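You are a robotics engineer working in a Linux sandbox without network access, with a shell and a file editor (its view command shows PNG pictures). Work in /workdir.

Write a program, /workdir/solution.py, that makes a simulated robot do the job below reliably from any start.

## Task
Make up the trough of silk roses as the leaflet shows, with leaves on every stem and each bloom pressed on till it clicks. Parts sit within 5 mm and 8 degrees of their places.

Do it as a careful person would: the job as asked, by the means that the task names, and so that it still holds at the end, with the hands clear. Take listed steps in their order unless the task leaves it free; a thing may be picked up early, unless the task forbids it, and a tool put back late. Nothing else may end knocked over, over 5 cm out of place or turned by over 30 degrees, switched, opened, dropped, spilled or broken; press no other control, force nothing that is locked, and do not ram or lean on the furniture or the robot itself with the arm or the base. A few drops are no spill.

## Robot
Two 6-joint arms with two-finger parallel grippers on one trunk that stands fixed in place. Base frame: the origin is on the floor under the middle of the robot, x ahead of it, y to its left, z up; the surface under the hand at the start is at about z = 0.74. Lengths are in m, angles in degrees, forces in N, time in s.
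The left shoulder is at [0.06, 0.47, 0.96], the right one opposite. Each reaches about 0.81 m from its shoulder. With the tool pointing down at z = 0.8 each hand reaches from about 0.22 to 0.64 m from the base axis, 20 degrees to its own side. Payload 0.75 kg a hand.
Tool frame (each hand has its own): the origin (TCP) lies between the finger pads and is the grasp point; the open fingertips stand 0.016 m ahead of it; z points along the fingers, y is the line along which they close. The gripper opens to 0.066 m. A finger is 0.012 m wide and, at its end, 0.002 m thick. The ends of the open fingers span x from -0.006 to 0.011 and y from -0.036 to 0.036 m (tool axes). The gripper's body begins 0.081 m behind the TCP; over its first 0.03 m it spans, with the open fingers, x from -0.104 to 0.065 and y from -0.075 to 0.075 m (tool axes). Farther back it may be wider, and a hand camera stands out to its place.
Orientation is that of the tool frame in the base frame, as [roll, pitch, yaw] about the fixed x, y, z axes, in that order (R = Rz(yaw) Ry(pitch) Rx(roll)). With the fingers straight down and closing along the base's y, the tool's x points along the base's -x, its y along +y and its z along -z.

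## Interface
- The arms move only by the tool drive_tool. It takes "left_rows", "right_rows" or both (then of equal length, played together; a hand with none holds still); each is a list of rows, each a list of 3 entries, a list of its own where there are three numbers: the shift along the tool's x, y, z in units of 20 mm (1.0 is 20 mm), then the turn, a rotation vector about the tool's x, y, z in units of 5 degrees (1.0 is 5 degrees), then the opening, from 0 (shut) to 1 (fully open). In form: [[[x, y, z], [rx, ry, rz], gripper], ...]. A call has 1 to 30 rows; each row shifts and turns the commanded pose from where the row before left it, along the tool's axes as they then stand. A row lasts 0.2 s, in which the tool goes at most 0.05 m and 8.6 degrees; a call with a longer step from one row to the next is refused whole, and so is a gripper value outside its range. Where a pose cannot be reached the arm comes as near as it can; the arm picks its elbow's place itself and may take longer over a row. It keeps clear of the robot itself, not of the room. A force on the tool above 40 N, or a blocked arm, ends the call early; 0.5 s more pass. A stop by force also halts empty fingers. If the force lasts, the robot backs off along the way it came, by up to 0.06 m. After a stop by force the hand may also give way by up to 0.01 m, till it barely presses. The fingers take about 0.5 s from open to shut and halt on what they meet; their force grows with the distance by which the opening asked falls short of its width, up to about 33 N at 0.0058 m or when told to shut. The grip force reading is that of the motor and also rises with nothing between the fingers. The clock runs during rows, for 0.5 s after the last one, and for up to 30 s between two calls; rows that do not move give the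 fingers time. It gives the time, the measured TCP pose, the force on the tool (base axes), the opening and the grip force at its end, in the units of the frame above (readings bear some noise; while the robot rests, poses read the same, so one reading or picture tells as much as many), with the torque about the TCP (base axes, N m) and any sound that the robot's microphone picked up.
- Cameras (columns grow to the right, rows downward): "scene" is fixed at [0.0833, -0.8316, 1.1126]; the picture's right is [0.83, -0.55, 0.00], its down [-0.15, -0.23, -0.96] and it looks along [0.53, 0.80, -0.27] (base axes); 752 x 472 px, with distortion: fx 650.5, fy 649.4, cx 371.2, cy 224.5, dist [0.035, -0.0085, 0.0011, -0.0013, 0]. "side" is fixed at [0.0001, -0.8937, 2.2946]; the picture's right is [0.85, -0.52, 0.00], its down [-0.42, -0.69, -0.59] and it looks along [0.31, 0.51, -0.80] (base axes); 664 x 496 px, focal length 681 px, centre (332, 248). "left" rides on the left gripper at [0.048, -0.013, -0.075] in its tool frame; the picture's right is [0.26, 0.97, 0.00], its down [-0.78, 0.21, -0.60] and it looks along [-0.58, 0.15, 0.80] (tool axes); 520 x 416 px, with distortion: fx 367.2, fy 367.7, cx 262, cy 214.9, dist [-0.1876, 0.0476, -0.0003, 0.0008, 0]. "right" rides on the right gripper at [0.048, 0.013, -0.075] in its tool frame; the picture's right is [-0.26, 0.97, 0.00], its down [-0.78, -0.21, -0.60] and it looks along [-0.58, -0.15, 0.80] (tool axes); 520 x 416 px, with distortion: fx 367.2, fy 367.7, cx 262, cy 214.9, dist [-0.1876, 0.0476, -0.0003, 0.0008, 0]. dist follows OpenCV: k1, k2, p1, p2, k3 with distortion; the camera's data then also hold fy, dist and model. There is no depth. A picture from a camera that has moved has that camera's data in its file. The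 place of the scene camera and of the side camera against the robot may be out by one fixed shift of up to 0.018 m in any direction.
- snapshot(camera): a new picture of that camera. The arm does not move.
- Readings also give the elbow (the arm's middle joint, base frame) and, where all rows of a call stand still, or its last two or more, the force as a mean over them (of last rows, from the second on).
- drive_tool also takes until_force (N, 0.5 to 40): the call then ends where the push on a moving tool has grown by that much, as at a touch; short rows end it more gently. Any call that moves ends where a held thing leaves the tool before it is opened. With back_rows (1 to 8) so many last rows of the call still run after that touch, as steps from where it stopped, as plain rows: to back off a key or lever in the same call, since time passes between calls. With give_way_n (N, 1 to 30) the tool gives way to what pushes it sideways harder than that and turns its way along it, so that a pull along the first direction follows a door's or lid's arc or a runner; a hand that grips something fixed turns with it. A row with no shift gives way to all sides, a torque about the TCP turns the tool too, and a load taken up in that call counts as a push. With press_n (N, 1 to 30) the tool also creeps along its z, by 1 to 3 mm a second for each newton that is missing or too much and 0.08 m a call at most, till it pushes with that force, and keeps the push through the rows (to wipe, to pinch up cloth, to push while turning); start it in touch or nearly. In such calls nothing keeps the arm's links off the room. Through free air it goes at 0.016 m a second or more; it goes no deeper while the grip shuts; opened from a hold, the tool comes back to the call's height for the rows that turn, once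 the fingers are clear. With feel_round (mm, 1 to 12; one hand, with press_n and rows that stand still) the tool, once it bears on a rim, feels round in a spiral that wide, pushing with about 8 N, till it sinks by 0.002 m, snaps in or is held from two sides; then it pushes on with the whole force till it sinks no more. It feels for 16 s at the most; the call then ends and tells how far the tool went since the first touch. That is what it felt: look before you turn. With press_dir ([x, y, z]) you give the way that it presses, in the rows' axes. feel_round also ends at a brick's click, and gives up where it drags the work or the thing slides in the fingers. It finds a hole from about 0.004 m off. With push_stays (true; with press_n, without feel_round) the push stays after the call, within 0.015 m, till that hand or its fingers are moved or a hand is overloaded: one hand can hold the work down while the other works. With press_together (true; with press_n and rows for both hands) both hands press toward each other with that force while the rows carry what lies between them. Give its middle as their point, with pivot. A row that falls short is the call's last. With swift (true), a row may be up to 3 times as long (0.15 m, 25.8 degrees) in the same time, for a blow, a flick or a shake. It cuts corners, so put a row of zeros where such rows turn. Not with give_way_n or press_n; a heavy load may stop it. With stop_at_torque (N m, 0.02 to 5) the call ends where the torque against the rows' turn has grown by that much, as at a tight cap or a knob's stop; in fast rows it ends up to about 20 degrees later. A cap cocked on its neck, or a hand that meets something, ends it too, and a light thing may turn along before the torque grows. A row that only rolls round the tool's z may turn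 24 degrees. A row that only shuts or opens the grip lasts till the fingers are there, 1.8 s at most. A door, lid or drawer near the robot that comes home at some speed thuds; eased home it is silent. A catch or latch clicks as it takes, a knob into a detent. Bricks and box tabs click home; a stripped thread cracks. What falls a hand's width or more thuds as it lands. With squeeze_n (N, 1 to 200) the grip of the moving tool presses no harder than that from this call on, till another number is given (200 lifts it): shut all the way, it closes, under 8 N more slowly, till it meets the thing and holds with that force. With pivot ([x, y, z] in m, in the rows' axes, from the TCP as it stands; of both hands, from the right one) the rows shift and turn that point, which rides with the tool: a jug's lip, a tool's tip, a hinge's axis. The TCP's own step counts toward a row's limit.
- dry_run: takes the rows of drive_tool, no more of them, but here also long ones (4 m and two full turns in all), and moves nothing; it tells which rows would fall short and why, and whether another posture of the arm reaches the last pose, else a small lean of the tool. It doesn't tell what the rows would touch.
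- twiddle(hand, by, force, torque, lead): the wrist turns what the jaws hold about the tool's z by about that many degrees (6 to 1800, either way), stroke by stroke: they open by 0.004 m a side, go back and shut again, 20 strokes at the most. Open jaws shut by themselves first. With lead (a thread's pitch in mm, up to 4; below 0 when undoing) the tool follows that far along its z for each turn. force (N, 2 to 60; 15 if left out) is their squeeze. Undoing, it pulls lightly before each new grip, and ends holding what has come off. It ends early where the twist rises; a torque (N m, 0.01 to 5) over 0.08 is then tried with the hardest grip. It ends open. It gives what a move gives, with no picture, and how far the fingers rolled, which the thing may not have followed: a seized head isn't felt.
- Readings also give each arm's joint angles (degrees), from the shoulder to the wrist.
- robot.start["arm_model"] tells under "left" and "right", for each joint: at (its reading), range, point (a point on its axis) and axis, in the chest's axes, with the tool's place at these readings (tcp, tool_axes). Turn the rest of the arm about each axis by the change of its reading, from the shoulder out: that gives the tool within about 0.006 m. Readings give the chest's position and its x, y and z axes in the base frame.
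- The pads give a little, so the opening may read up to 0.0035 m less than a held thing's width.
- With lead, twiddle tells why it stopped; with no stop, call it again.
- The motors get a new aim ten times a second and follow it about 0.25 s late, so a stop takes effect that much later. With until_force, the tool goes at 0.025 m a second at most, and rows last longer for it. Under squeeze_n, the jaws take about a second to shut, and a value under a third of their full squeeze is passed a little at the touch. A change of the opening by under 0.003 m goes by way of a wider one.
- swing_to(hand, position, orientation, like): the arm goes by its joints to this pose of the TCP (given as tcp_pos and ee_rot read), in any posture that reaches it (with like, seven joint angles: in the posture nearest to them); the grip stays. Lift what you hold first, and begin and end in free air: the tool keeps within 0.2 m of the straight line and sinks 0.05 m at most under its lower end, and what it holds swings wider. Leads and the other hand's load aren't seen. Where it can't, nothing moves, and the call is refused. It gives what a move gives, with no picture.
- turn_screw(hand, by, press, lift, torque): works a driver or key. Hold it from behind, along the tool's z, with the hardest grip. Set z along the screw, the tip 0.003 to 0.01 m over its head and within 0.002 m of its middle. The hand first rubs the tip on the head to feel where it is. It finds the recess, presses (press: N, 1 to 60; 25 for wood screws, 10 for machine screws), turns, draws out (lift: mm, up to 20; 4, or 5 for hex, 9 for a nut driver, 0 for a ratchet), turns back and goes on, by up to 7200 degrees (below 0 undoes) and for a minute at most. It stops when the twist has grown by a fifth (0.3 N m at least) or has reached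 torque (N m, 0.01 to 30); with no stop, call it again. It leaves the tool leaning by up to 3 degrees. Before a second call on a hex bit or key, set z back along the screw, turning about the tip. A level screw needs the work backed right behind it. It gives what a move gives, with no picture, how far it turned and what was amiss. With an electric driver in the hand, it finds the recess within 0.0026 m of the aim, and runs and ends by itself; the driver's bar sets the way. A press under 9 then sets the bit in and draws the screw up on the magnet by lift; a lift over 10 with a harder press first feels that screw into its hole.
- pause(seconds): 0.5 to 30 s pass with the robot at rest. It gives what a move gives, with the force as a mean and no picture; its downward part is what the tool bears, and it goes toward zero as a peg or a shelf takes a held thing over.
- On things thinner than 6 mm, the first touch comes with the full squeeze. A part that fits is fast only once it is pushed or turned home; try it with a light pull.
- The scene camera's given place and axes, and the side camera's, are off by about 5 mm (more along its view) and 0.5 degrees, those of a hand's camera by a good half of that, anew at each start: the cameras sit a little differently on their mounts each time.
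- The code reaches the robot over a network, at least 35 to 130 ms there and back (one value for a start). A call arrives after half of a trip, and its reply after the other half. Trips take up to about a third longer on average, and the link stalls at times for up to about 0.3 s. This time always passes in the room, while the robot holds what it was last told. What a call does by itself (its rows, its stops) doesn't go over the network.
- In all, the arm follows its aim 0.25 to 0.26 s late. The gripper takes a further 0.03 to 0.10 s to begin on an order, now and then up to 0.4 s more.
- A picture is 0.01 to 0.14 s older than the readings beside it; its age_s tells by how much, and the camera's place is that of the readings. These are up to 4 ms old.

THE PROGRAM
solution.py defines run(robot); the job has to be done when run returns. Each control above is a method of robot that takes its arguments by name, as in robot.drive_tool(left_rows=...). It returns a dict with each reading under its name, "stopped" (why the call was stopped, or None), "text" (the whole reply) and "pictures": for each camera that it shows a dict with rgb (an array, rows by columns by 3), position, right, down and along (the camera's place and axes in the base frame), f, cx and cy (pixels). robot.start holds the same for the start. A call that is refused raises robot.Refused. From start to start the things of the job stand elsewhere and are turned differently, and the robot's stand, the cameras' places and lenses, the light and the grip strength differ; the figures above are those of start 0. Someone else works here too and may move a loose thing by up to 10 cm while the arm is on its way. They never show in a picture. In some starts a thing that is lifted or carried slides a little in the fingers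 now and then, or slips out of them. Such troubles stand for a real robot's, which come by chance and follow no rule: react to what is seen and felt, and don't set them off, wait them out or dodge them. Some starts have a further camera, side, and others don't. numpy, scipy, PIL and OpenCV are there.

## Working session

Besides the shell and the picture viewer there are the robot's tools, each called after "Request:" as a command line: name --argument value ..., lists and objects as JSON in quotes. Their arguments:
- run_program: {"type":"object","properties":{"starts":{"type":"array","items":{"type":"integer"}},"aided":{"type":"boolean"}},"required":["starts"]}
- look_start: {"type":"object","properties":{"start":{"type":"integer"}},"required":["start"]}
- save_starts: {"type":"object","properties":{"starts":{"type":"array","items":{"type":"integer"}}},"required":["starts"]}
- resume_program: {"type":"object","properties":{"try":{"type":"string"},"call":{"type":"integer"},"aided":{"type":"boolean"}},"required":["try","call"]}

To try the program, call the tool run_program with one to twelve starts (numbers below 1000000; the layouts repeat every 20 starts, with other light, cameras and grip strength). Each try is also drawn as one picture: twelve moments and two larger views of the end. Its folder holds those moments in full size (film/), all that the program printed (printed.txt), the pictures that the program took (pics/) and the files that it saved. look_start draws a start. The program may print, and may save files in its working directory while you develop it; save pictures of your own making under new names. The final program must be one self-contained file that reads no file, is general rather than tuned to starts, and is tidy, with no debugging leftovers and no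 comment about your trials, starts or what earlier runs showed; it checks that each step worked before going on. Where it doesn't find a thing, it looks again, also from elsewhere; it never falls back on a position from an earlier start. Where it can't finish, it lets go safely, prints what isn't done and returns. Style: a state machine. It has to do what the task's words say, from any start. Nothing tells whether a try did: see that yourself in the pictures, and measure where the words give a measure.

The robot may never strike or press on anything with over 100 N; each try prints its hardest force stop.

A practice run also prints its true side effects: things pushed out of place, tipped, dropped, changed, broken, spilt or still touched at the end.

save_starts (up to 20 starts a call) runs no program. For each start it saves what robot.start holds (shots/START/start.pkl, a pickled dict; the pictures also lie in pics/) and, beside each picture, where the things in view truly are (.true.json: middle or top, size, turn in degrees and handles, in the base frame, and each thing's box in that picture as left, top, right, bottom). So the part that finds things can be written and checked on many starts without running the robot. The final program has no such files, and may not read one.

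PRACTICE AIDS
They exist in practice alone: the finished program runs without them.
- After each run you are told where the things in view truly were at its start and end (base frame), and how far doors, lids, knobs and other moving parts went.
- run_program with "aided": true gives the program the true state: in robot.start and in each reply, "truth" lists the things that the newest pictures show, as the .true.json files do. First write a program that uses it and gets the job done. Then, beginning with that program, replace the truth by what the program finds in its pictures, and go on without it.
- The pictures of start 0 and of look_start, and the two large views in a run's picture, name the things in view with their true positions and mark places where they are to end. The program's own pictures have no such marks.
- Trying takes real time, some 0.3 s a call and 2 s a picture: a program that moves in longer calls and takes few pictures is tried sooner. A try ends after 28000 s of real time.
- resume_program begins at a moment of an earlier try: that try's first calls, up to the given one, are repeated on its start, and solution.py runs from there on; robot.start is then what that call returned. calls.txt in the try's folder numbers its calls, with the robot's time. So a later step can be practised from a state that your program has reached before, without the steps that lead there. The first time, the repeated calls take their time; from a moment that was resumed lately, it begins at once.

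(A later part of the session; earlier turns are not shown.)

```bash
cd /workdir && ls && ls src dev runs && wc -l src/*.py dev/*.py && cat src/a_geom.py src/b_arm.py
```

```text
dev
pics
runs
shots
solution.py
src
start0
tmp
dev:
D.json
a2.py
a3.py
ba1.py
ba2.py
base0.py
base1.py
cal2.py
cal3.py
cal4.py
cal5.py
calfit.py
camlib.py
devbase.py
e1.py
e2.py
e3.py
e4.py
e5.py
e6.py
e7.py
fake.py
fg1.py
fg2.py
fr1.py
fr2.py
fr3.py
lib.py
mk.sh
mont.py
refix.py
t1.py
t2.py
t3.py
t4.py
v1.py
v2.py
vis1.py

runs:
002_start0
004_start0
004_start1
004_start2
004_start3
005_start0
005_start1
006_start0
006_start1
008_start0
008_start1
009_start0

src:
a_geom.py
b_arm.py
c_view.py
d_cal.py
g_rig.py
    55 src/a_geom.py
   151 src/b_arm.py
    92 src/c_view.py
   161 src/d_cal.py
   110 src/g_rig.py
    42 dev/a2.py
    40 dev/a3.py
    52 dev/ba1.py
    11 dev/ba2.py
    74 dev/base0.py
    47 dev/base1.py
    27 dev/cal2.py
    13 dev/cal3.py
    39 dev/cal4.py
    10 dev/cal5.py
   134 dev/calfit.py
    17 dev/camlib.py
    63 dev/devbase.py
    24 dev/e1.py
    13 dev/e2.py
    20 dev/e3.py
    37 dev/e4.py
    58 dev/e5.py
    20 dev/e6.py
    27 dev/e7.py
    38 dev/fake.py
    22 dev/fg1.py
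    29 dev/fg2.py
    18 dev/fr1.py
    28 dev/fr2.py
     9 dev/fr3.py
    22 dev/lib.py
    11 dev/mont.py
    10 dev/refix.py
    10 dev/t1.py
    42 dev/t2.py
    23 dev/t3.py
     7 dev/t4.py
    16 dev/v1.py
    19 dev/v2.py
    43 dev/vis1.py
  1684 total
import cv2
import numpy as np
from scipy.ndimage import map_coordinates, maximum_filter
from scipy.spatial.transform import Rotation

DEG = np.pi / 180
UP = np.array([0.0, 0.0, 1.0])
HANDS = ("left", "right")
OTHER = {"left": "right", "right": "left"}
SIDE = {"left": 1, "right": -1}


# ---------------------------------------------------------------- geometry

def unit(v):
    v = np.asarray(v, float)
    return v / np.linalg.norm(v, axis=-1, keepdims=True)


def cross(a, b):
    return a[..., [1, 2, 0]] * b[..., [2, 0, 1]] - a[..., [2, 0, 1]] * b[..., [1, 2, 0]]


def rot(vector):
    return cv2.Rodrigues(np.asarray(vector, float))[0]


def rotvec(R):
    return Rotation.from_matrix(R).as_rotvec()


def orthonormal(M):
    u, _, vt = np.linalg.svd(M)
    return u @ vt


def heading(degrees):
    return np.array([np.cos(degrees * DEG), np.sin(degrees * DEG), 0.0])


def bearing(v):
    return np.arctan2(v[1], v[0]) / DEG


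def tool_axes(azimuth, dip, roll=0.0):
    """Fingers pointing along an azimuth, dipped below the level; the camera is on the lower side."""
    z = heading(azimuth) * np.cos(dip * DEG) - UP * np.sin(dip * DEG)
    y = heading(azimuth + 90)
    return np.column_stack([cross(y, z), y, z]) @ rot(UP * roll * DEG)


def grid(x, y, z):
    return np.stack(np.broadcast_arrays(x[:, None], y[None, :], z), -1)


# ---------------------------------------------------------------- arms

JOINTS = [0, 1, 3, 4, 5, 6]
# Errors of an arm, found anew by the survey: joint zeros, camera shift and turn on its mount,
# shift and tilt of the arm's foot.
ZERO, CAM_SHIFT, CAM_TURN, FOOT_SHIFT, FOOT_TILT = slice(0, 6), slice(6, 9), slice(9, 12), slice(12, 15), slice(15, 17)
ERROR_SPREAD = np.r_[np.array([1, 0.6, 0.6, 2.5, 1.5, 2]) * DEG, [0.003] * 3, [0.35 * DEG] * 3,
                     [0.005] * 3, [0.1 * DEG] * 2]
LINK_MASS = np.array([0, 0.8, 0.7, 0.4, 0.3, 0.6])
# How far a joint's command must lead it: constant, per N m of weight, friction, friction per N m.
LEAD = DEG * np.array([[0, 0, 0.13, 0], [0, -0.125, 0.55, 0.075], [0, -0.11, 0.2, 0.04],
                       [0, -1.2, 0.13, 0], [0, -0.1, 0.25, 0], [0, 0, 0.24, 0]])
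LEAD_SPREAD = DEG * np.array([[0.03, 0, 0.05, 0], [0.1, 0.02, 0.15, 0.02], [0.1, 0.02, 0.1, 0.02],
                              [0.1, 0.3, 0.05, 0], [0.1, 0.2, 0.1, 0], [0.05, 0, 0.05, 0]])
LEAD_NOISE = DEG * np.array([0.06, 0.08, 0.15, 0.5, 0.22, 0.5])
JOINT_SLACK = DEG * np.array([0.015, 0.03, 0.04, 0.3, 0.08, 0.3])


class Arm:
    """One arm: its kinematics, its calibration and the friction of its joints."""

    def __init__(self, start, hand):
        model, chest = start["arm_model"][hand], np.array(start["chest position"])
        self.hand = hand
        self.at = np.array(model["at"])[JOINTS] * DEG
        self.limits = np.array(model["range"])[JOINTS] * DEG
        self.points = np.array(model["point"])[JOINTS] + chest
        self.axes = unit(np.array(model["axis"])[JOINTS])
        self.tcp = np.array(model["tcp"]) + chest
        self.tool = orthonormal(np.array(model["tool_axes"]).T)
        self.shoulder = self.points[1]
        self.error = np.zeros(len(ERROR_SPREAD))
        self.lead_terms = LEAD.copy()
        self.lead_cov = np.array([np.diag(s ** 2) for s in LEAD_SPREAD])
        self.grip = 1.0
        self.read(start)
        self.aim(self.q)
        p, R = self.chain(self.q)[:2]
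        camera = start["pictures"][hand]
        self.mount = (R.T @ (camera["position"] - p),
                      R.T @ orthonormal(np.column_stack([camera[k] for k in ("right", "down", "along")])))

    def chain(self, q):
        """Tool place and axes by the maker's model, with each joint's point and axis."""
        R, t, points, axes = np.eye(3), np.zeros(3), [], []
        for point, axis, angle in zip(self.points, self.axes, q - self.at):
            points.append(R @ point + t)
            axes.append(R @ axis)
            turn = rot(axis * angle)
            t, R = t + R @ (point - turn @ point), R @ turn
        return R @ self.tcp + t, R @ self.tool, np.array(points), np.array(axes)

    def weight(self, q):
        """Torque of the arm's own weight about each joint."""
        p, R, points, axes = self.chain(q)
        centres = np.vstack([points[1], (points[1:5] + points[2:6]) / 2, p - 0.11 * R[:, 2]])
        moments = np.triu(np.tile(LINK_MASS, (6, 1)))
        levers = moments @ centres - moments.sum(1)[:, None] * points
        return (cross(levers, -9.8 * UP) * axes).sum(1)

    def true_chain(self, q):
        e = self.error
        p, R, points, axes = self.chain(q + e[ZERO])
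        tilt = rot(np.r_[e[FOOT_TILT], 0])
        origin = self.shoulder + e[FOOT_SHIFT] - tilt @ self.shoulder
        return tilt @ p + origin, tilt @ R, points @ tilt.T + origin, axes @ tilt.T

    def pose(self, q=None):
        """Where the tool truly is."""
        return self.true_chain(self.q if q is None else q)[:2]

    def true_mount(self):
        return self.mount[0] + self.error[CAM_SHIFT], rot(self.error[CAM_TURN]) @ self.mount[1]

    def camera(self, q):
        p, R = self.pose(q)
        place, axes = self.true_mount()
        return p + R @ place, R @ axes

    def solve(self, p, R, q=None, true=True):
        """Joint readings that put the tool at a pose, and how far short they fall."""
        q = np.array(self.q if q is None else q)
        for _ in range(60):
            now, axes_now, points, axes = self.true_chain(q) if true else self.chain(q)
            miss = np.r_[p - now, 0.2 * rotvec(R @ axes_now.T)]
            if np.linalg.norm(miss) < 2e-5:
                break
            J = np.vstack([cross(axes, now - points).T, 0.2 * axes.T])
            step = np.linalg.solve(J.T @ J + 1e-5 * np.eye(6), J.T @ miss)
            q = np.clip(q + step * min(1, 0.3 / np.abs(step).max()), *self.limits.T)
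        return q, np.linalg.norm(miss)

    def azimuth(self, point):
        return bearing(point - self.shoulder)

    def read(self, reply):
        """Joint angles from all readings together, which is finer than the angles' own readings."""
        h = self.hand
        told = np.array(reply[h + "_joint angles"])[JOINTS] * DEG
        R = Rotation.from_euler("xyz", reply[h + "_ee_rot"], degrees=True).as_matrix()
        p, axes_now, points, axes = self.chain(told)
        J = np.vstack([cross(axes, p - points).T / 1e-4, axes.T / 6e-4, np.eye(6) / 1e-3])
        miss = np.r_[(reply[h + "_tcp_pos"] - p) / 1e-4, rotvec(R @ axes_now.T) / 6e-4, np.zeros(6)]
        self.q = told + np.linalg.lstsq(J, miss, rcond=None)[0]
        self.width = reply[h + "_gripper_width"]
        self.force = np.array(reply[h + "_wrist_force"])

    def aim(self, command):
        self.command = command
        self.commanded = self.chain(command)[:2]

    def lead_basis(self, q, sense):
        weight = self.weight(q)
        return np.c_[np.ones(6), weight, sense, sense * np.abs(weight)]

    def lead(self, q, sense):
        return (self.lead_basis(q, sense) * self.lead_terms).sum(1)

    def learn(self, before, command, sense):
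        """Update the friction terms of the joints that a free move has just driven."""
        basis, moved = self.lead_basis(self.q, sense), self.q - before
        for j in np.flatnonzero(sense):
            P = self.lead_cov[j]
            P[0, 0] += (0.015 * DEG) ** 2 + (min(np.abs(moved).max(), 0.5) * 0.1 * DEG) ** 2
            surprise = command[j] - self.q[j] - basis[j] @ self.lead_terms[j]
            if abs(surprise) < 0.6 * DEG + 2 * LEAD_NOISE[j] and (
                    moved[j] * sense[j] > 0.05 * DEG or surprise * sense[j] > 0):
                gain = P @ basis[j] / (basis[j] @ P @ basis[j] + LEAD_NOISE[j] ** 2)
                self.lead_terms[j] += gain * surprise
                P -= np.outer(gain, basis[j] @ P)

    def commands(self, postures):
        """Joint commands that lead each joint by its friction along a list of postures."""
        held, sense, out = self.q, np.zeros(6), []
        for q in postures:
            moves = np.abs(q - held) > JOINT_SLACK
            sense = np.where(moves, np.sign(q - held), sense)
            held = np.where(moves | ((q - held) * sense > 0), q, held)
            out.append(held + self.lead(held, sense))
        return out, sense

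    def rows(self, commands):
        out = []
        for command in commands:
            p0, R0 = self.commanded
            self.aim(command)
            p, R = self.commanded
            out.append([(R0.T @ (p - p0) / 0.02).tolist(), (rotvec(R0.T @ R) / DEG / 5).tolist(), self.grip])
        return out
```

```bash
cd /workdir && cat src/c_view.py src/d_cal.py src/g_rig.py
```

```text
# ---------------------------------------------------------------- pictures

class View:
    """A picture of a hand's camera, placed in the room by its arm's calibration."""

    def __init__(self, arm, picture):
        self.arm, self.width = arm, arm.width
        self.rgb = picture["rgb"].astype(np.float32)
        self.K = np.array([[picture["f"], 0, picture["cx"]],
                           [0, picture.get("fy", picture["f"]), picture["cy"]], [0, 0, 1.0]])
        self.dist = np.array(picture.get("dist", np.zeros(5)), float)
        R = orthonormal(np.column_stack([picture[k] for k in ("right", "down", "along")])) @ arm.mount[1].T
        self.q = arm.solve(picture["position"] - R @ arm.mount[0], R, true=False)[0]
        self.place()

    def place(self):
        self.p, self.R = self.arm.camera(self.q)

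    def pixels(self, x):
        """Pixels of points given in the camera's axes."""
        z = np.maximum(x[..., 2], 1e-4)
        a, b = x[..., 0] / z, x[..., 1] / z
        r2 = a * a + b * b
        k1, k2, p1, p2, _ = self.dist
        gain = 1 + k1 * r2 + k2 * r2 * r2
        u = np.stack([a * gain + 2 * p1 * a * b + p2 * (r2 + 2 * a * a),
                      b * gain + p1 * (r2 + 2 * b * b) + 2 * p2 * a * b], -1)
        return np.where((r2 < 2)[..., None], u * self.K[[0, 1], [0, 1]] + self.K[:2, 2], -99)

    def project(self, points):
        return self.pixels((points - self.p) @ self.R)

    def sample(self, points, image=None):
        """What the picture shows at a 2-D array of points; 0 outside the picture."""
        u = self.project(points).astype(np.float32)
        return cv2.remap(self.rgb if image is None else image, u[..., 0], u[..., 1], cv2.INTER_LINEAR)


def at_pixels(image, u):
    return map_coordinates(image, [u[..., 1], u[..., 0]], order=1, mode="nearest")


def peak(score):
    """The highest place of a 2-D score, between its cells; None at the border."""
    i, j = np.unravel_index(score.argmax(), score.shape)
    if not (0 < i < score.shape[0] - 1 and 0 < j < score.shape[1] - 1):
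        return None
    lines = score[i - 1:i + 2, j], score[i, j - 1:j + 2]
    return np.array([i, j]) + [0.5 * (a - c) / min(a - 2 * b + c, -1e-9) for a, b, c in lines]


# Outer radius, brightness around it, and the mix of colours in which a ring shows best.
RING_LOOK = {"eyelet": (0.0066, 0.3, [0, 0, 1]), "hub": (0.0062, 0.45, [0, 0.4, 0.6])}


def ring_template(kind, step):
    outer, around, _ = RING_LOOK[kind]
    k = np.arange(-int(0.009 / step), int(0.009 / step) + 1) * step
    r = np.hypot(k[:, None], k)
    beyond = lambda radius: np.clip((r - radius) / 0.0014 + 0.5, 0, 1)
    return (beyond(0.0034) + beyond(outer) * (around - 1)).astype(np.float32)


def find_rings(view, kind, z, near=None, radius=0.03):
    """Middles of the holder's eyelets or of the whorls' hubs, taken to lie level at height z."""
    height = view.p[2] - z
    reach = min(height / np.tan(22 * DEG), np.sqrt(max(0.55 ** 2 - height ** 2, 0)))
    middle, half = (view.p, reach) if near is None else (near, radius + 0.01)
    if half < 0.015 or height < 0.02:
        return []
    x, y = (np.arange(c - half, c + half, 0.001) for c in middle[:2])
    grey = view.rgb @ np.float32(RING_LOOK[kind][2])
    template = ring_template(kind, 0.001)
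    score = cv2.matchTemplate(view.sample(grid(x, y, z), grey), template, cv2.TM_CCOEFF_NORMED)
    circles = np.array([heading(a) for a in range(0, 360, 15)]) * np.array([0.0012, 0.005, 0.0095])[:, None, None]
    fine, found = np.arange(-28, 29) * 0.0004, []
    for i, j in np.argwhere((score > 0.5) & (score == maximum_filter(score, 9))) + len(template) // 2:
        c = np.array([x[i], y[j], z])
        hole, ring, around = view.sample(c + circles) + 6
        green = around[:, 1] > 1.08 * np.maximum(around[:, 0], around[:, 2])
        white = np.median(ring[:, 0]) > 1.75 * np.median(around[:, 0])
        if (np.hypot(*(c - view.p)[:2]) > reach or green.mean() < 0.85 or white != (kind == "eyelet")
                or np.percentile(ring[:, 1], 10) < 1.15 * hole[:, 1].mean()):
            continue
        close = cv2.matchTemplate(view.sample(c + grid(fine, fine, 0), grey), ring_template(kind, 0.0004),
                                  cv2.TM_CCOEFF_NORMED)
        best = peak(close)
        if best is not None and close.max() > 0.7:
            found.append(c + np.r_[(best - (len(close) - 1) / 2) * 0.0004, 0])
    return found


# ---------------------------------------------------------------- calibration

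# Three straight outline edges of a finger, as (tool x, outward from the pad, tool z) at both ends.
FINGER_EDGES = 0.001 * np.array([[[8.5, 3.63, 12.76], [15.52, 17.86, -21.03]],
                                 [[7.4, 0.13, 15.48], [-0.04, -0.02, 15.18]],
                                 [[-3.0, 0.38, 11.58], [-21.16, 5.43, -39.47]]])
RING_HEIGHT = {"eyelet": 0.0553, "hub": 0.018}


def finger_points(width):
    along = np.linspace(0, 1, 14)[:, None]
    edge = FINGER_EDGES[:, :1] + along * (FINGER_EDGES[:, 1:] - FINGER_EDGES[:, :1]) + [0, width / 2, 0]
    return np.stack([edge, edge * [1, -1, 1]])


def fit_mount(arm, views):
    """Find the camera's seat on the hand from the open fingers' outline; gives its information matrix."""
    view = views[0]
    image = cv2.GaussianBlur(np.max([v.rgb.mean(2) for v in views], 0), (0, 0), 0.7)
    points, free = finger_points(view.width), np.r_[CAM_SHIFT, CAM_TURN]

    def project(x, e):
        return view.pixels((x - arm.mount[0] - e[:3]) @ rot(e[3:]) @ arm.mount[1])

    e = np.zeros(6)
    for span in (30, 15, 8, 4, 3):
        u = project(points, e)
        normal = unit(np.gradient(u, axis=2))[..., ::-1] * [1, -1]
        inside = project(points.mean((1, 2), keepdims=True) * [1, 1, 0], e)
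        normal *= np.sign(((u - inside) * normal).sum(-1))[:, :, :1, None]
        steps = np.arange(-span, span + 0.01, 0.25)
        line = u[..., None, :] + normal[..., None, :] * steps[:, None]
        dark, light = (at_pixels(image, line + s * normal[..., None, :]) for s in (-1, 1))
        rise = (light - dark) * (dark < 130)
        share = np.maximum(rise - 0.6 * rise.max(-1, keepdims=True), 0) + 1e-9
        offset = (share * steps).sum(-1) / share.sum(-1)
        seen = (rise.max(-1) > 25) & (u > 4).all(-1) & (u < np.array(image.shape[::-1]) - 5).all(-1)
        J = np.stack([((project(points, e + 1e-6 * d) - u) * normal).sum(-1)[seen] for d in np.eye(6)], -1) / 1e-6
        step = np.zeros(6)
        for _ in range(8):
            trust = 1 / (1 + ((offset[seen] - J @ step) / (span / 5)) ** 2)
            information = (J.T * trust) @ J
            prior = np.diag(ERROR_SPREAD[free] ** -2)
            step = np.linalg.solve(information + prior, (J.T * trust) @ offset[seen] - prior @ e)
        e += step
    arm.error[free] = e
    return e, information + prior


class Landmarks:
    """Rings seen from many postures; adjusts their places and the arms' errors together."""

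    def __init__(self, arms, board):
        self.arms, self.board = arms, board
        self.kinds, self.places, self.sightings, self.mounts = [], [], [], {}

    def note(self, view, index, point):
        self.sightings.append((view, index, unit((point - view.p) @ view.R)))

    def match(self, view, found, gate, known):
        """Tie a view's rings to known landmarks by their common shift; the others become new ones."""
        def pairs(shift):
            return [(i, k) for i, (kind, point) in enumerate(found) for k in known
                    if self.kinds[k] == kind and np.hypot(*(self.places[k] - point - shift)[:2]) < min(gate, 0.012)]

        shifts = [self.places[k] - point for _, point in found for k in known]
        shifts = [s for s in shifts if np.hypot(*s[:2]) < gate] + [np.zeros(3)]
        shift = max(shifts, key=lambda s: len(pairs(s)) - np.hypot(*s[:2]) / 0.03)
        tied = dict(pairs(shift))
        for i, (kind, point) in enumerate(found):
            if i not in tied and all(np.hypot(*(self.places[k] - point - shift)[:2]) > 0.025 for k in known):
                tied[i] = len(self.places)
                self.kinds.append(kind)
                self.places.append(point + shift)
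            if i in tied:
                self.note(view, tied[i], point)
        return set(tied.values())

    def equations(self):
        """Misses in pixels of all sightings, and their slopes by each unknown."""
        n = len(ERROR_SPREAD)
        J = np.zeros((len(self.sightings), 3, 2 * n + 1 + 3 * len(self.places)))
        miss, slopes = np.zeros((len(self.sightings), 3)), {}
        for row, (view, k, ray) in enumerate(self.sightings):
            arm = view.arm
            if view not in slopes:
                view.place()
                _, R, points, axes = arm.true_chain(view.q)
                turn = np.vstack([axes, np.zeros((3, 3)), R.T, np.zeros((3, 3)), np.eye(3)[:2]])
                about = np.vstack([points, [view.p] * 9, points[[1, 1]]])
                shift = cross(turn, view.p - about)
                shift[CAM_SHIFT], shift[FOOT_SHIFT] = R.T, np.eye(3)
                slopes[view] = shift, turn
            shift, turn = slopes[view]
            sight = self.places[k] - view.p
            across = (np.eye(3) - np.outer(ray, ray)) @ view.R.T * view.K[0, 0] / np.linalg.norm(sight)
            miss[row] = across @ sight
            first = n * HANDS.index(arm.hand)
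            J[row, :, first:first + n] = -across @ (shift + cross(turn, sight)).T
            J[row, :, 2 * n + 1 + 3 * k:2 * n + 4 + 3 * k] = across
        return miss, J

    def adjust(self, rounds, scale):
        """Gauss-Newton steps; gives the misses before the last one."""
        n = len(ERROR_SPREAD)
        for _ in range(rounds):
            miss, J = self.equations()
            size = np.linalg.norm(miss, axis=1)
            trust = 1 / np.sqrt(1 + (size / scale) ** 2) / 0.3
            A, b = (J * trust[:, None, None]).reshape(-1, J.shape[2]), (miss * trust[:, None]).ravel()
            H, g = A.T @ A, A.T @ b
            for i, hand in enumerate(HANDS):
                prior, mean, own = np.diag(ERROR_SPREAD ** -2), np.zeros(n), slice(i * n, i * n + n)
                mean[6:12], prior[6:12, 6:12] = self.mounts[hand]
                H[own, own] += prior
                g[own] += prior @ (self.arms[hand].error - mean)
            H[2 * n:, 2 * n:] += np.eye(len(H) - 2 * n) / 0.1 ** 2
            for k, (kind, place) in enumerate(zip(self.kinds, self.places)):
                level = np.zeros(len(H))
                level[[2 * n, 2 * n + 3 + 3 * k]] = np.array([-1, 1]) / 0.0003
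                H += np.outer(level, level)
                g += level * (place[2] - self.board - RING_HEIGHT[kind]) / 0.0003
            step = -np.linalg.solve(H, g)
            for i, hand in enumerate(HANDS):
                self.arms[hand].error += step[i * n:i * n + n]
            self.board += step[2 * n]
            self.places = list(np.reshape(self.places, (-1, 3)) + step[2 * n + 1:].reshape(-1, 3))
        self.information = H
        return size

    def rings_in(self, view):
        view.place()
        return [(kind, c) for kind, height in RING_HEIGHT.items()
                for c in find_rings(view, kind, self.board + height)]

    def calibrate(self, views):
        """Each arm alone first, then both on the same landmarks. Gives the misses in pixels."""
        for arm in self.arms.values():
            arm.error[:] = 0
            self.mounts[arm.hand] = fit_mount(arm, [v for v in views if v.arm is arm])
        own = {hand: set() for hand in HANDS}
        for view in views:
            own[view.arm.hand] |= self.match(view, self.rings_in(view), 0.04, own[view.arm.hand])
            if self.sightings:
                self.adjust(3, 10)
        left, right = ([k for k in own[hand] if self.kinds[k] == "eyelet"] for hand in HANDS)
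        gaps = {(a, b): self.places[a] - self.places[b] for a in left for b in right}
        twins = max(([pair for pair, gap in gaps.items() if np.linalg.norm(gap - shift) < 0.012]
                     for shift in gaps.values() if np.linalg.norm(shift) < 0.05), key=len, default=[])
        if len(twins) < 3:
            return np.array([np.inf])
        same = {b: a for a, b in twins}
        self.sightings = [(view, same.get(k, k), ray) for view, k, ray in self.sightings]
        self.adjust(3, 100)
        self.adjust(4, 2)
        self.kinds, self.places, self.sightings = [], [], []
        for view in views:
            self.match(view, self.rings_in(view), 0.005, range(len(self.places)))
        return self.adjust(5, 0.7)


# ---------------------------------------------------------------- motion

FAST, SLOW = 0.04, 0.008    # m a row


def eased(length):
    """Shares of a way that is `length` full rows long, starting and ending gently."""
    n = int(np.ceil(length))
    ramp = 2 if length > 3 else 1 if length > 0.5 else 0
    k = np.arange(max(n, 1) + ramp)
    speed = np.minimum(np.minimum(k + 1, k[::-1] + 1), ramp + 1)
    return np.cumsum(speed) / speed.sum()


class Trouble(Exception):
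    """A step did not go as planned."""


class Rig:
    """Both arms and their cameras."""

    def __init__(self, robot):
        self.robot = robot
        self.arms = {hand: Arm(robot.start, hand) for hand in HANDS}
        self.sounds = []

    def take(self, reply):
        for arm in self.arms.values():
            arm.read(reply)
        return reply

    def look(self, hand):
        return View(self.arms[hand], self.robot.snapshot(camera=hand)["pictures"][hand])

    def anchor(self, hand):
        """Rows are steps from the commanded pose; a swing on the spot makes that pose known."""
        arm = self.arms[hand]
        arm.aim(arm.q + arm.lead(arm.q, np.zeros(6)))
        p, R = arm.commanded
        angles = Rotation.from_matrix(R).as_euler("xyz", degrees=True)
        self.take(self.robot.swing_to(hand=hand, position=p.tolist(), orientation=angles.tolist()))

    def line(self, hand, poses, speed=FAST, q=None):
        """Postures along straight ways through the poses."""
        arm, out = self.arms[hand], []
        q = arm.q if q is None else q
        for p, R in poses:
            p0, R0 = arm.pose(q)
            turn = rotvec(R0.T @ R)
            for share in eased(max(np.linalg.norm(p - p0) / speed, np.linalg.norm(turn) / (7 * DEG))):
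                q, short = arm.solve(p0 + share * (p - p0), R0 @ rot(share * turn), q)
                if short > 0.002:
                    raise Trouble(f"the {hand} arm can't reach {np.round(p, 3)}")
                out.append(q)
        return out

    def sweep(self, hand, goal, q=None):
        """Postures on the way by the joints to another posture."""
        arm = self.arms[hand]
        q = arm.q if q is None else q
        poses = [arm.chain(q + share * (goal - q))[:2] for share in np.linspace(0, 1, 7)]
        rows = sum(max(np.linalg.norm(b[0] - a[0]) / FAST, np.linalg.norm(rotvec(a[1].T @ b[1])) / (7 * DEG))
                   for a, b in zip(poses, poses[1:]))
        return [q + share * (goal - q) for share in eased(rows)]

    def send(self, commands, **options):
        """Drive through joint commands, splitting steps that are too long for a row."""
        count = max(map(len, commands.values()))
        rows = {hand: [] for hand in commands}
        for k in range(count):
            steps = {h: (self.arms[h].command, c[min(k, len(c) - 1)]) for h, c in commands.items()}
            parts = 1
            for hand, (_, goal) in steps.items():
                (p0, R0), (p, R) = self.arms[hand].commanded, self.arms[hand].chain(goal)[:2]
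                need = max(np.linalg.norm(p - p0) / 0.048, np.linalg.norm(rotvec(R0.T @ R)) / (8.2 * DEG))
                parts = max(parts, int(np.ceil(need)))
            for hand, (first, goal) in steps.items():
                rows[hand] += self.arms[hand].rows(np.linspace(first, goal, parts + 1)[1:])
        for k in range(0, len(rows[hand]), 30):
            reply = self.take(self.robot.drive_tool(**{h + "_rows": r[k:k + 30] for h, r in rows.items()}, **options))
            if reply["stopped"] or "out of reach" in reply["text"]:
                for hand in commands:
                    self.anchor(hand)
                raise Trouble(reply["stopped"] or "out of reach")
        return reply

    def play(self, paths, free=True, **options):
        """Follow lists of postures, then leave each command in the middle of its joint's friction."""
        commands, senses, before = {}, {}, {}
        for hand, postures in paths.items():
            arm = self.arms[hand]
            led, senses[hand] = arm.commands(postures)
            commands[hand] = led + [led[-1], led[-1], postures[-1] + arm.lead(postures[-1], np.zeros(6))]
            before[hand] = arm.q
        reply = self.send(commands, **options)
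        if free:
            for hand in paths:
                self.arms[hand].learn(before[hand], commands[hand][-2], senses[hand])
        return reply

    def move(self, speed=FAST, free=True, **poses):
        return self.play({hand: self.line(hand, way, speed) for hand, way in poses.items()}, free)

    def open(self, squeeze=None, **widths):
        for hand, width in widths.items():
            self.arms[hand].grip = float(np.clip(width / 0.066, 0, 1))
        options = {} if squeeze is None else {"squeeze_n": squeeze}
        return self.send({hand: [self.arms[hand].command] * 2 for hand in widths}, **options)
```

```bash
cd /workdir && cat dev/devbase.py dev/mk.sh dev/lib.py dev/fake.py dev/e6.py dev/e7.py
```

```text
import pickle, time, os, traceback
np.set_printoptions(precision=4, suppress=True, linewidth=200)
_LOG=open('log.txt','w')
def say(*a): print(*a,file=_LOG,flush=True)
SURVEY=[[49,-5,115,13,37,8],[6,-42,145,39,60,16],[46,21,74,-17,74,135],[-2,26,70,20,107,-2],[70,18,80,-14,102,26],[42,28,62,4,94,-26],[32,33,56,-9,109,-58],[15,43,36,-3,106,-120],[26,36,49,12,86,-99],[25,36,44,25,84,-118],[-3,-15,125,32,48,-135],[22,-28,133,-25,55,-35]]
class Spy:
    """Wraps the robot: counts calls, keeps the last truth."""
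    def __init__(s,robot,start=None):
        s.r=robot; s.start=start or robot.start; s.n=0; s.truth={}; s.last=robot.start; s.Refused=robot.Refused; s.t0=time.time()
    def __getattr__(s,name):
        def f(**kw):
            r=getattr(s.r,name)(**kw); s.n+=1
            if name!='snapshot':
                s.last=r
                ex=[l for l in r['text'].split('\n') if not any(l.startswith(k) for k in('t:','left_','right_','chest','left joints allow','right joints allow'))]
                if r['stopped'] or (ex and name!='dry_run'): say('   call',s.n,name,'t',r.get('t'),'|',r['stopped'],'|',ex)
            s.truth=r.get('truth') or s.truth
            return r
        return f
def snap(rig,hand,name):
    v=rig.look(hand); pickle.dump(dict(hand=hand,rgb=v.rgb.astype(np.uint8),K=v.K,dist=v.dist,q=v.q,p=v.p,R=v.R,width=v.width,poses={h:a.pose() for h,a in rig.arms.items()},widths={h:a.width for h,a in rig.arms.items()},qs={h:a.q for h,a in rig.arms.items()},truth=rig.robot.truth,call=rig.robot.n),open(f'v_{name}_{hand}.pkl','wb')); return v
def show(rig,tag,**want):
    for h,p in want.items():
        a=rig.arms[h]; say(f'{rig.robot.n} {tag} {h} t={rig.robot.last["t"]} at {a.pose()[0]} err {((a.pose()[0]-p)*1e3).round(1)} F {a.force} w {a.width} g {rig.robot.last[h+"_grip_force"]} q {(a.q/DEG).round()}')
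def truth(rig,word,near=None):
    T=rig.robot.truth; T=T['things'] if isinstance(T,dict) else T
    L=[t for t in T if word in t['name']]
    if near is not None: L=sorted(L,key=lambda t:np.linalg.norm(np.array(t['centre'][:2])-near[:2]))[:1]
    return [(t['name'],t['centre'],'yaw',t['yaw'],'tilt',t['tilt'],t['foot_top_z']) for t in L]
def survey(rig):
    V=[]
    for k in range(12):
        rig.play({h:rig.sweep(h,np.array(SURVEY[(k+(6 if h=='right' else 0))%12])*DEG) for h in HANDS})
        V+=[snap(rig,h,f's{k:02d}') for h in HANDS]
    recal(rig,V)
def recal(rig,V):
    L=Landmarks(rig.arms,.75); t0=time.process_time(); m=L.calibrate(V); say('cal',time.process_time()-t0,len(m),np.percentile(m,[50,90,99]),L.board)
    P0=np.array([[.46,.01+(k-2.5)*.06,.8043] for k in range(6)]+[[.47,y,.767] for y in(.405,.33,.255)]+[[.44,y,.767] for y in(-.235,-.31,-.385)])
    P=np.array(L.places); d=np.linalg.norm(P[None]-P0[:,None],axis=2); ok=d.min(1)<.02; P=P[d.argmin(1)][ok]; P0=P0[ok]; a=P-P.mean(0); b=P0-P0.mean(0)
    yaw=np.arctan2((a[:,0]*b[:,1]-a[:,1]*b[:,0]).sum(),(a[:,:2]*b[:,:2]).sum()); G=rot(UP*yaw); t=P0.mean(0)-G@P.mean(0); say('gauge',yaw/DEG,t,ok.sum(),np.abs(P@G.T+t-P0).max(0))
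    for arm in rig.arms.values():
        p=G@arm.pose()[0]+t; arm.error[0]+=yaw*arm.axes[0][2]; arm.error[FOOT_SHIFT]+=p-arm.pose()[0]; say(arm.hand,(arm.error[:6]/DEG).round(2),(arm.error[6:9]*1e3).round(1),(arm.error[12:15]*1e3).round(1))
def settle(rig,hand,p,R,tol=.0004,n=3):
    for k in range(n):
        if np.linalg.norm((rig.arms[hand].pose()[0]-p)*[1,1,.5])<tol: break
        rig.move(**{hand:[(p,R)]})
def state(rig): return {h:dict(error=a.error,lead_terms=a.lead_terms,lead_cov=a.lead_cov,grip=a.grip,command=a.command) for h,a in rig.arms.items()}
def mark(rig,name): pickle.dump(dict(call=rig.robot.n,arms=state(rig),start={k:v for k,v in rig.robot.start.items()}),open(f'state_{name}.pkl','wb')); say('MARK',name,'call',rig.robot.n,'wall',time.time()-rig.robot.t0)
def resume(robot,f):
    S=pickle.load(open(f,'rb')); rig=Rig(Spy(robot,S['start'])); rig.robot.n=S['call']
    for h,a in rig.arms.items():
        d=S['arms'][h]; a.error,a.lead_terms,a.lead_cov,a.grip=d['error'],d['lead_terms'],d['lead_cov'],d['grip']; a.aim(d['command'])
    rig.take(robot.start); return rig
def run(robot):
    try: main(robot)
    except Exception: say(traceback.format_exc()); print('EXC',traceback.format_exc()[-100:])

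def looking(arm,target,dist,elev,beta=25,az=None):
    """tool pose whose camera sees target from dist at elevation elev, beta degrees off the tool z"""
    az=arm.azimuth(target) if az is None else az; R=tool_axes(az,elev+beta); c=target-dist*(heading(az)*np.cos(elev*DEG)-UP*np.sin(elev*DEG))
    return c-R@(arm.mount[0]*[1,0,1]),R
def which(robot):
    return int(os.getcwd().split('start')[-1].split('_')[0])
#!/bin/bash
cd /workdir; cat src/[a-y]_*.py dev/devbase.py "$@" > solution.py; python -c "import ast;ast.parse(open('solution.py').read())"
import glob,pickle,time,sys,os
_src=''.join(open(f).read() for f in sorted(glob.glob('/workdir/src/[a-y]_*.py')))
open('/workdir/tmp/_core.py','w').write(_src); sys.path.insert(0,'/workdir/tmp')
from _core import *
np.set_printoptions(precision=4,suppress=True,linewidth=200)
def start(st): return pickle.load(open(f'/workdir/shots/{st}/start.pkl','rb'))
def loadv(f):
    d=pickle.load(open(f,'rb')); v=View.__new__(View); v.rgb=d['rgb'].astype(np.float32); v.K,v.dist,v.q,v.p,v.R,v.width=d['K'],d['dist'],d['q'],d['p'],d['R'],d['width']; v.d=d; v.hand=d['hand']; return v
def loadrun(run,mark='cal'):
    S=pickle.load(open(f'{run}/state_{mark}.pkl','rb')); arms={h:Arm(S['start'],h) for h in HANDS}
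    for h in HANDS: arms[h].error=S['arms'][h]['error']
    V={}
    for f in sorted(glob.glob(f'{run}/v_*.pkl')):
        v=loadv(f); v.arm=arms[v.hand]; v.place(); V[os.path.basename(f)[2:-4]]=v
    return arms,V
def bgr(v,gamma=1): return (255*(v.rgb[:,:,::-1]/255)**gamma).astype(np.uint8).copy()
def sheet(ims,cols,out='/workdir/tmp/a.png',scale=1):
    ims=[cv2.resize(i,None,fx=scale,fy=scale,interpolation=cv2.INTER_CUBIC if scale>1 else cv2.INTER_AREA) if scale!=1 else i for i in ims]
    H=max(i.shape[0] for i in ims);W=max(i.shape[1] for i in ims); M=np.zeros((H*((len(ims)+cols-1)//cols),W*cols,3),np.uint8)
    for k,i in enumerate(ims): M[k//cols*H:k//cols*H+i.shape[0],k%cols*W:k%cols*W+i.shape[1]]=i if i.ndim==3 else i[...,None]
    cv2.imwrite(out,M)
def label(im,t): cv2.putText(im,t,(3,13),0,.45,(0,255,255),1); return im
"""Kinematic stand-in for the robot: checks reach and row limits of a dev script."""
from lib import *
import runpy
class Fake:
    class Refused(Exception): pass
    def __init__(s,st,qs=None):
        s.start=start(st); s.A={h:Arm(s.start,h) for h in HANDS}; s.t=0; s.trace=[]
        if qs:
            for h,a in s.A.items(): a.aim(qs[h]); a.q=qs[h]-a.lead(qs[h],np.zeros(6))
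            s.start=s.reply()
    def reply(s):
        r=dict(t=round(s.t,1),stopped=None,text='',truth=[],sound=None)
        for h,a in s.A.items():
            p,R=a.chain(a.q)[:2]; q=np.zeros(7); q[JOINTS]=a.q/DEG
            r.update({h+'_tcp_pos':p,h+'_ee_rot':Rotation.from_matrix(R).as_euler('xyz',degrees=True),h+'_joint angles':q,h+'_gripper_width':a.grip*.066,h+'_wrist_force':[0,0,0],h+'_grip_force':0})
        return r
    def go(s,a,p,R):
        c,e=a.solve(p,R,a.command,true=False); assert e<.003,('reach',a.hand,p)
        if np.abs(c-a.command).max()>25*DEG: print('joint jump',a.hand,(a.command/DEG).round(),(c/DEG).round())
        a.command=c; a.commanded=p,R
        for _ in range(2): a.q=np.clip(a.q,c-a.lead(a.q,np.ones(6)),c-a.lead(a.q,-np.ones(6)))
    def drive_tool(s,left_rows=None,right_rows=None,**kw):
        n=len(left_rows or right_rows); assert n<=30
        for k in range(n):
            for h,rows in(('left',left_rows),('right',right_rows)):
                if not rows: continue
                a=s.A[h]; d,w,g=rows[k]; assert np.linalg.norm(d)<=2.5 and np.linalg.norm(w)<=1.72; p,R=a.commanded; s.go(a,p+R@d*.02,R@rot(np.array(w)*5*DEG)); a.grip=g
            s.trace.append({h:(a.q,a.grip) for h,a in s.A.items()})
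        s.t+=.2*n+.6; return s.reply()
    def swing_to(s,hand,position,orientation,like=None): s.go(s.A[hand],np.array(position),Rotation.from_euler('xyz',orientation,degrees=True).as_matrix()); return s.reply()
    def pause(s,seconds): return s.reply()
    def snapshot(s,camera):
        a=s.A[camera]; p,R=a.camera(a.q); return dict(pictures={camera:dict(start(0)['pictures'][camera],position=p,right=R[:,0],down=R[:,1],along=R[:,2])},text='',stopped=None)
if __name__=='__main__':
    st=int(sys.argv[1]); qs={h:d['command'] for h,d in pickle.load(open(sys.argv[2],'rb'))['arms'].items()} if len(sys.argv)>2 else None
    os.makedirs(f'/workdir/tmp/fake_start{st}',exist_ok=True); os.chdir(f'/workdir/tmp/fake_start{st}'); f=Fake(st,qs); runpy.run_path('/workdir/solution.py')['run'](f)
    print('t',f.t,'min wrist',{h:round(min(t[h][0][4] for t in f.trace)/DEG) for h in HANDS},'min elbow',{h:round(min(t[h][0][2] for t in f.trace)/DEG) for h in HANDS})
    if 'Traceback' in open('log.txt').read(): print(open('log.txt').read()[-900:])
def main(robot):
    say('can read',os.path.exists('/workdir/shots/0/start.pkl'),os.getcwd())
    rig=Rig(Spy(robot)); A=rig.arms
    for h in HANDS: rig.anchor(h)
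    survey(rig)
    home={h:np.array([40,0,100,0,60,0])*DEG for h in HANDS}
    rig.play({h:rig.sweep(h,home[h]) for h in HANDS}); mark(rig,'cal')
    R={h:tool_axes(-90*SIDE[h],65 if h=='left' else 60) for h in HANDS}
    def both(x,z,speed=FAST,free=True,tag='',dy=0):
        P={h:np.array([x,.005+dy+.145*SIDE[h],z]) for h in HANDS}; rig.move(speed,free,**{h:[(P[h],R[h])] for h in HANDS}); show(rig,tag,**P)
    both(.46,.9,tag='over'); [snap(rig,h,'h0') for h in HANDS]
    both(.46,.83,tag='near'); both(.46,.806,SLOW,tag='at'); both(.46,.806,SLOW,tag='at'); [snap(rig,h,'h1') for h in HANDS]
    rig.open(squeeze=25,left=0,right=0); show(rig,'shut',left=0,right=0); [snap(rig,h,'h2') for h in HANDS]
    both(.46,.88,.015,False,'lift'); both(.46,.88,.015,True,'lift2'); [snap(rig,h,'h3') for h in HANDS]; say(truth(rig,'holder'))
    both(.58,.88,.02,True,'above'); both(.58,.869,SLOW,True,'hover'); both(.58,.869,SLOW,True,'hover'); [snap(rig,h,'h4') for h in HANDS]; say(truth(rig,'holder')); mark(rig,'hover')
    both(.58,.854,.004,False,'enter'); [snap(rig,h,'h5') for h in HANDS]; say(truth(rig,'holder'),truth(rig,'trough'))
    if max(a.pose()[0][2] for a in A.values())<.859:
        both(.58,.827,.006,False,'down'); snap(rig,'left','h6'); say(truth(rig,'holder'),truth(rig,'trough'))
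        rig.open(left=.052,right=.052); both(.58,.9,.015,False,'up'); [snap(rig,h,'h7') for h in HANDS]; say(truth(rig,'holder'),truth(rig,'trough'))
    rig.robot.pause(seconds=.5); mark(rig,'holder')
def main(robot):
    rig=resume(robot,f'/workdir/runs/008_start{which(robot)}/state_holder.pkl'); A=rig.arms; L,Rt=A['left'],A['right']
    up={h:(A[h].pose()[0]*[0,1,0]+[.45,0,1.0],A[h].pose()[1]) for h in HANDS}; rig.move(**{h:[up[h]] for h in HANDS}); rig.open(left=.066,right=.066)
    P=np.array([.46,.17,1.0]); eye=looking(Rt,P+[-.02,.02,.07],.29,8,36)
    rig.move(left=[(P,tool_axes(-37,70))],right=[eye])
    for w,rolls in((.066,(-120,-80,-40,0,45,90,135)),(.006,(135,90,45,0,-45))):
        rig.open(left=w)
        for r in rolls:
            rig.move(left=[(P,tool_axes(-37,70,r))]); snap(rig,'right',f'g{int(w*1000):02d}r{r+180:03d}')
    hole=np.array([.5795,.16,.8243]); ob=looking(Rt,hole+[0,0,.02],.25,22)
    rig.move(right=[(np.array([.44,-.06,1.0]),ob[1])]); rig.open(left=.03)
    S=np.array([.55,.271,.825]); az=L.azimuth(S); R=tool_axes(az,40)
    rig.move(left=[(np.array([.47,.29,1.0]),R),(S-heading(az)*.07+[0,0,.03],R)]); snap(rig,'left','a0'); rig.open(left=.066); snap(rig,'left','a1'); rig.open(left=.03)
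    rig.move(left=[(S-heading(az)*.03,R)]); rig.move(SLOW,left=[(S,R)]); settle(rig,'left',S,R); show(rig,'at',left=S); snap(rig,'left','a2')
    rig.open(squeeze=200,left=0); show(rig,'shut',left=S); snap(rig,'left','a3'); say(truth(rig,'stem',S)); foot=L.pose()[1].T@(np.array([.55,.271,.753])-L.pose()[0])
    rig.move(.01,False,left=[(S+[0,0,.045],R)]); show(rig,'lift',left=S+[0,0,.045]); snap(rig,'left','a4'); say(truth(rig,'stem',S))
    R2=tool_axes(L.azimuth(hole),40); H=hole-R2@foot
    rig.move(left=[(S+[0,0,.1],R),(H+[0,0,.03],R2)],right=[ob]); snap(rig,'right','b0'); snap(rig,'left','b0'); say(truth(rig,'stem',hole)); mark(rig,'stem')
    fw,sd=heading(L.azimuth(hole)),heading(L.azimuth(hole)+90)
    for k,(a,b) in enumerate([(0,0),(1.5,0),(-1.5,0),(0,1.5),(0,-1.5),(2.5,0),(-2.5,0),(0,2.5),(0,-2.5),(3.5,0),(0,3.5),(0,0)]):
        T=H+(fw*a+sd*b)*.001; rig.move(SLOW,left=[(T+[0,0,.004],R2)]); settle(rig,'left',T+[0,0,.004],R2); p,Rn=L.pose(); d0=p+Rn@foot-hole; snap(rig,'right',f'c{k:02d}')
        rig.move(.003,False,left=[(T-[0,0,.012],R2)]); p,Rn=L.pose(); d=p+Rn@foot-hole; snap(rig,'right',f'd{k:02d}')
        say(rig.robot.n,(a,b),'before',(np.array([d0@fw,d0@sd,d0[2]])*1e3).round(1),'after',(np.array([d@fw,d@sd,d[2]])*1e3).round(1),L.force,truth(rig,'stem',hole))
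        if k<11: rig.move(SLOW,False,left=[(p*[1,1,0]+[0,0,H[2]+.012],R2)])
    for dz in(.025,.035,.045,.052):
        rig.move(.004,False,left=[(H-[0,0,dz],R2)]); show(rig,'deep',left=H-[0,0,dz]); snap(rig,'right',f'e{int(dz*1000)}'); say(truth(rig,'stem',hole))
    rig.open(left=.025); rig.move(.015,left=[(L.pose()[0]-fw*.05+[0,0,.02],R2)]); snap(rig,'right','f'); snap(rig,'left','f'); say(truth(rig,'stem',hole),truth(rig,'holder'),truth(rig,'trough')); rig.robot.pause(seconds=.5); mark(rig,'stem1')
```

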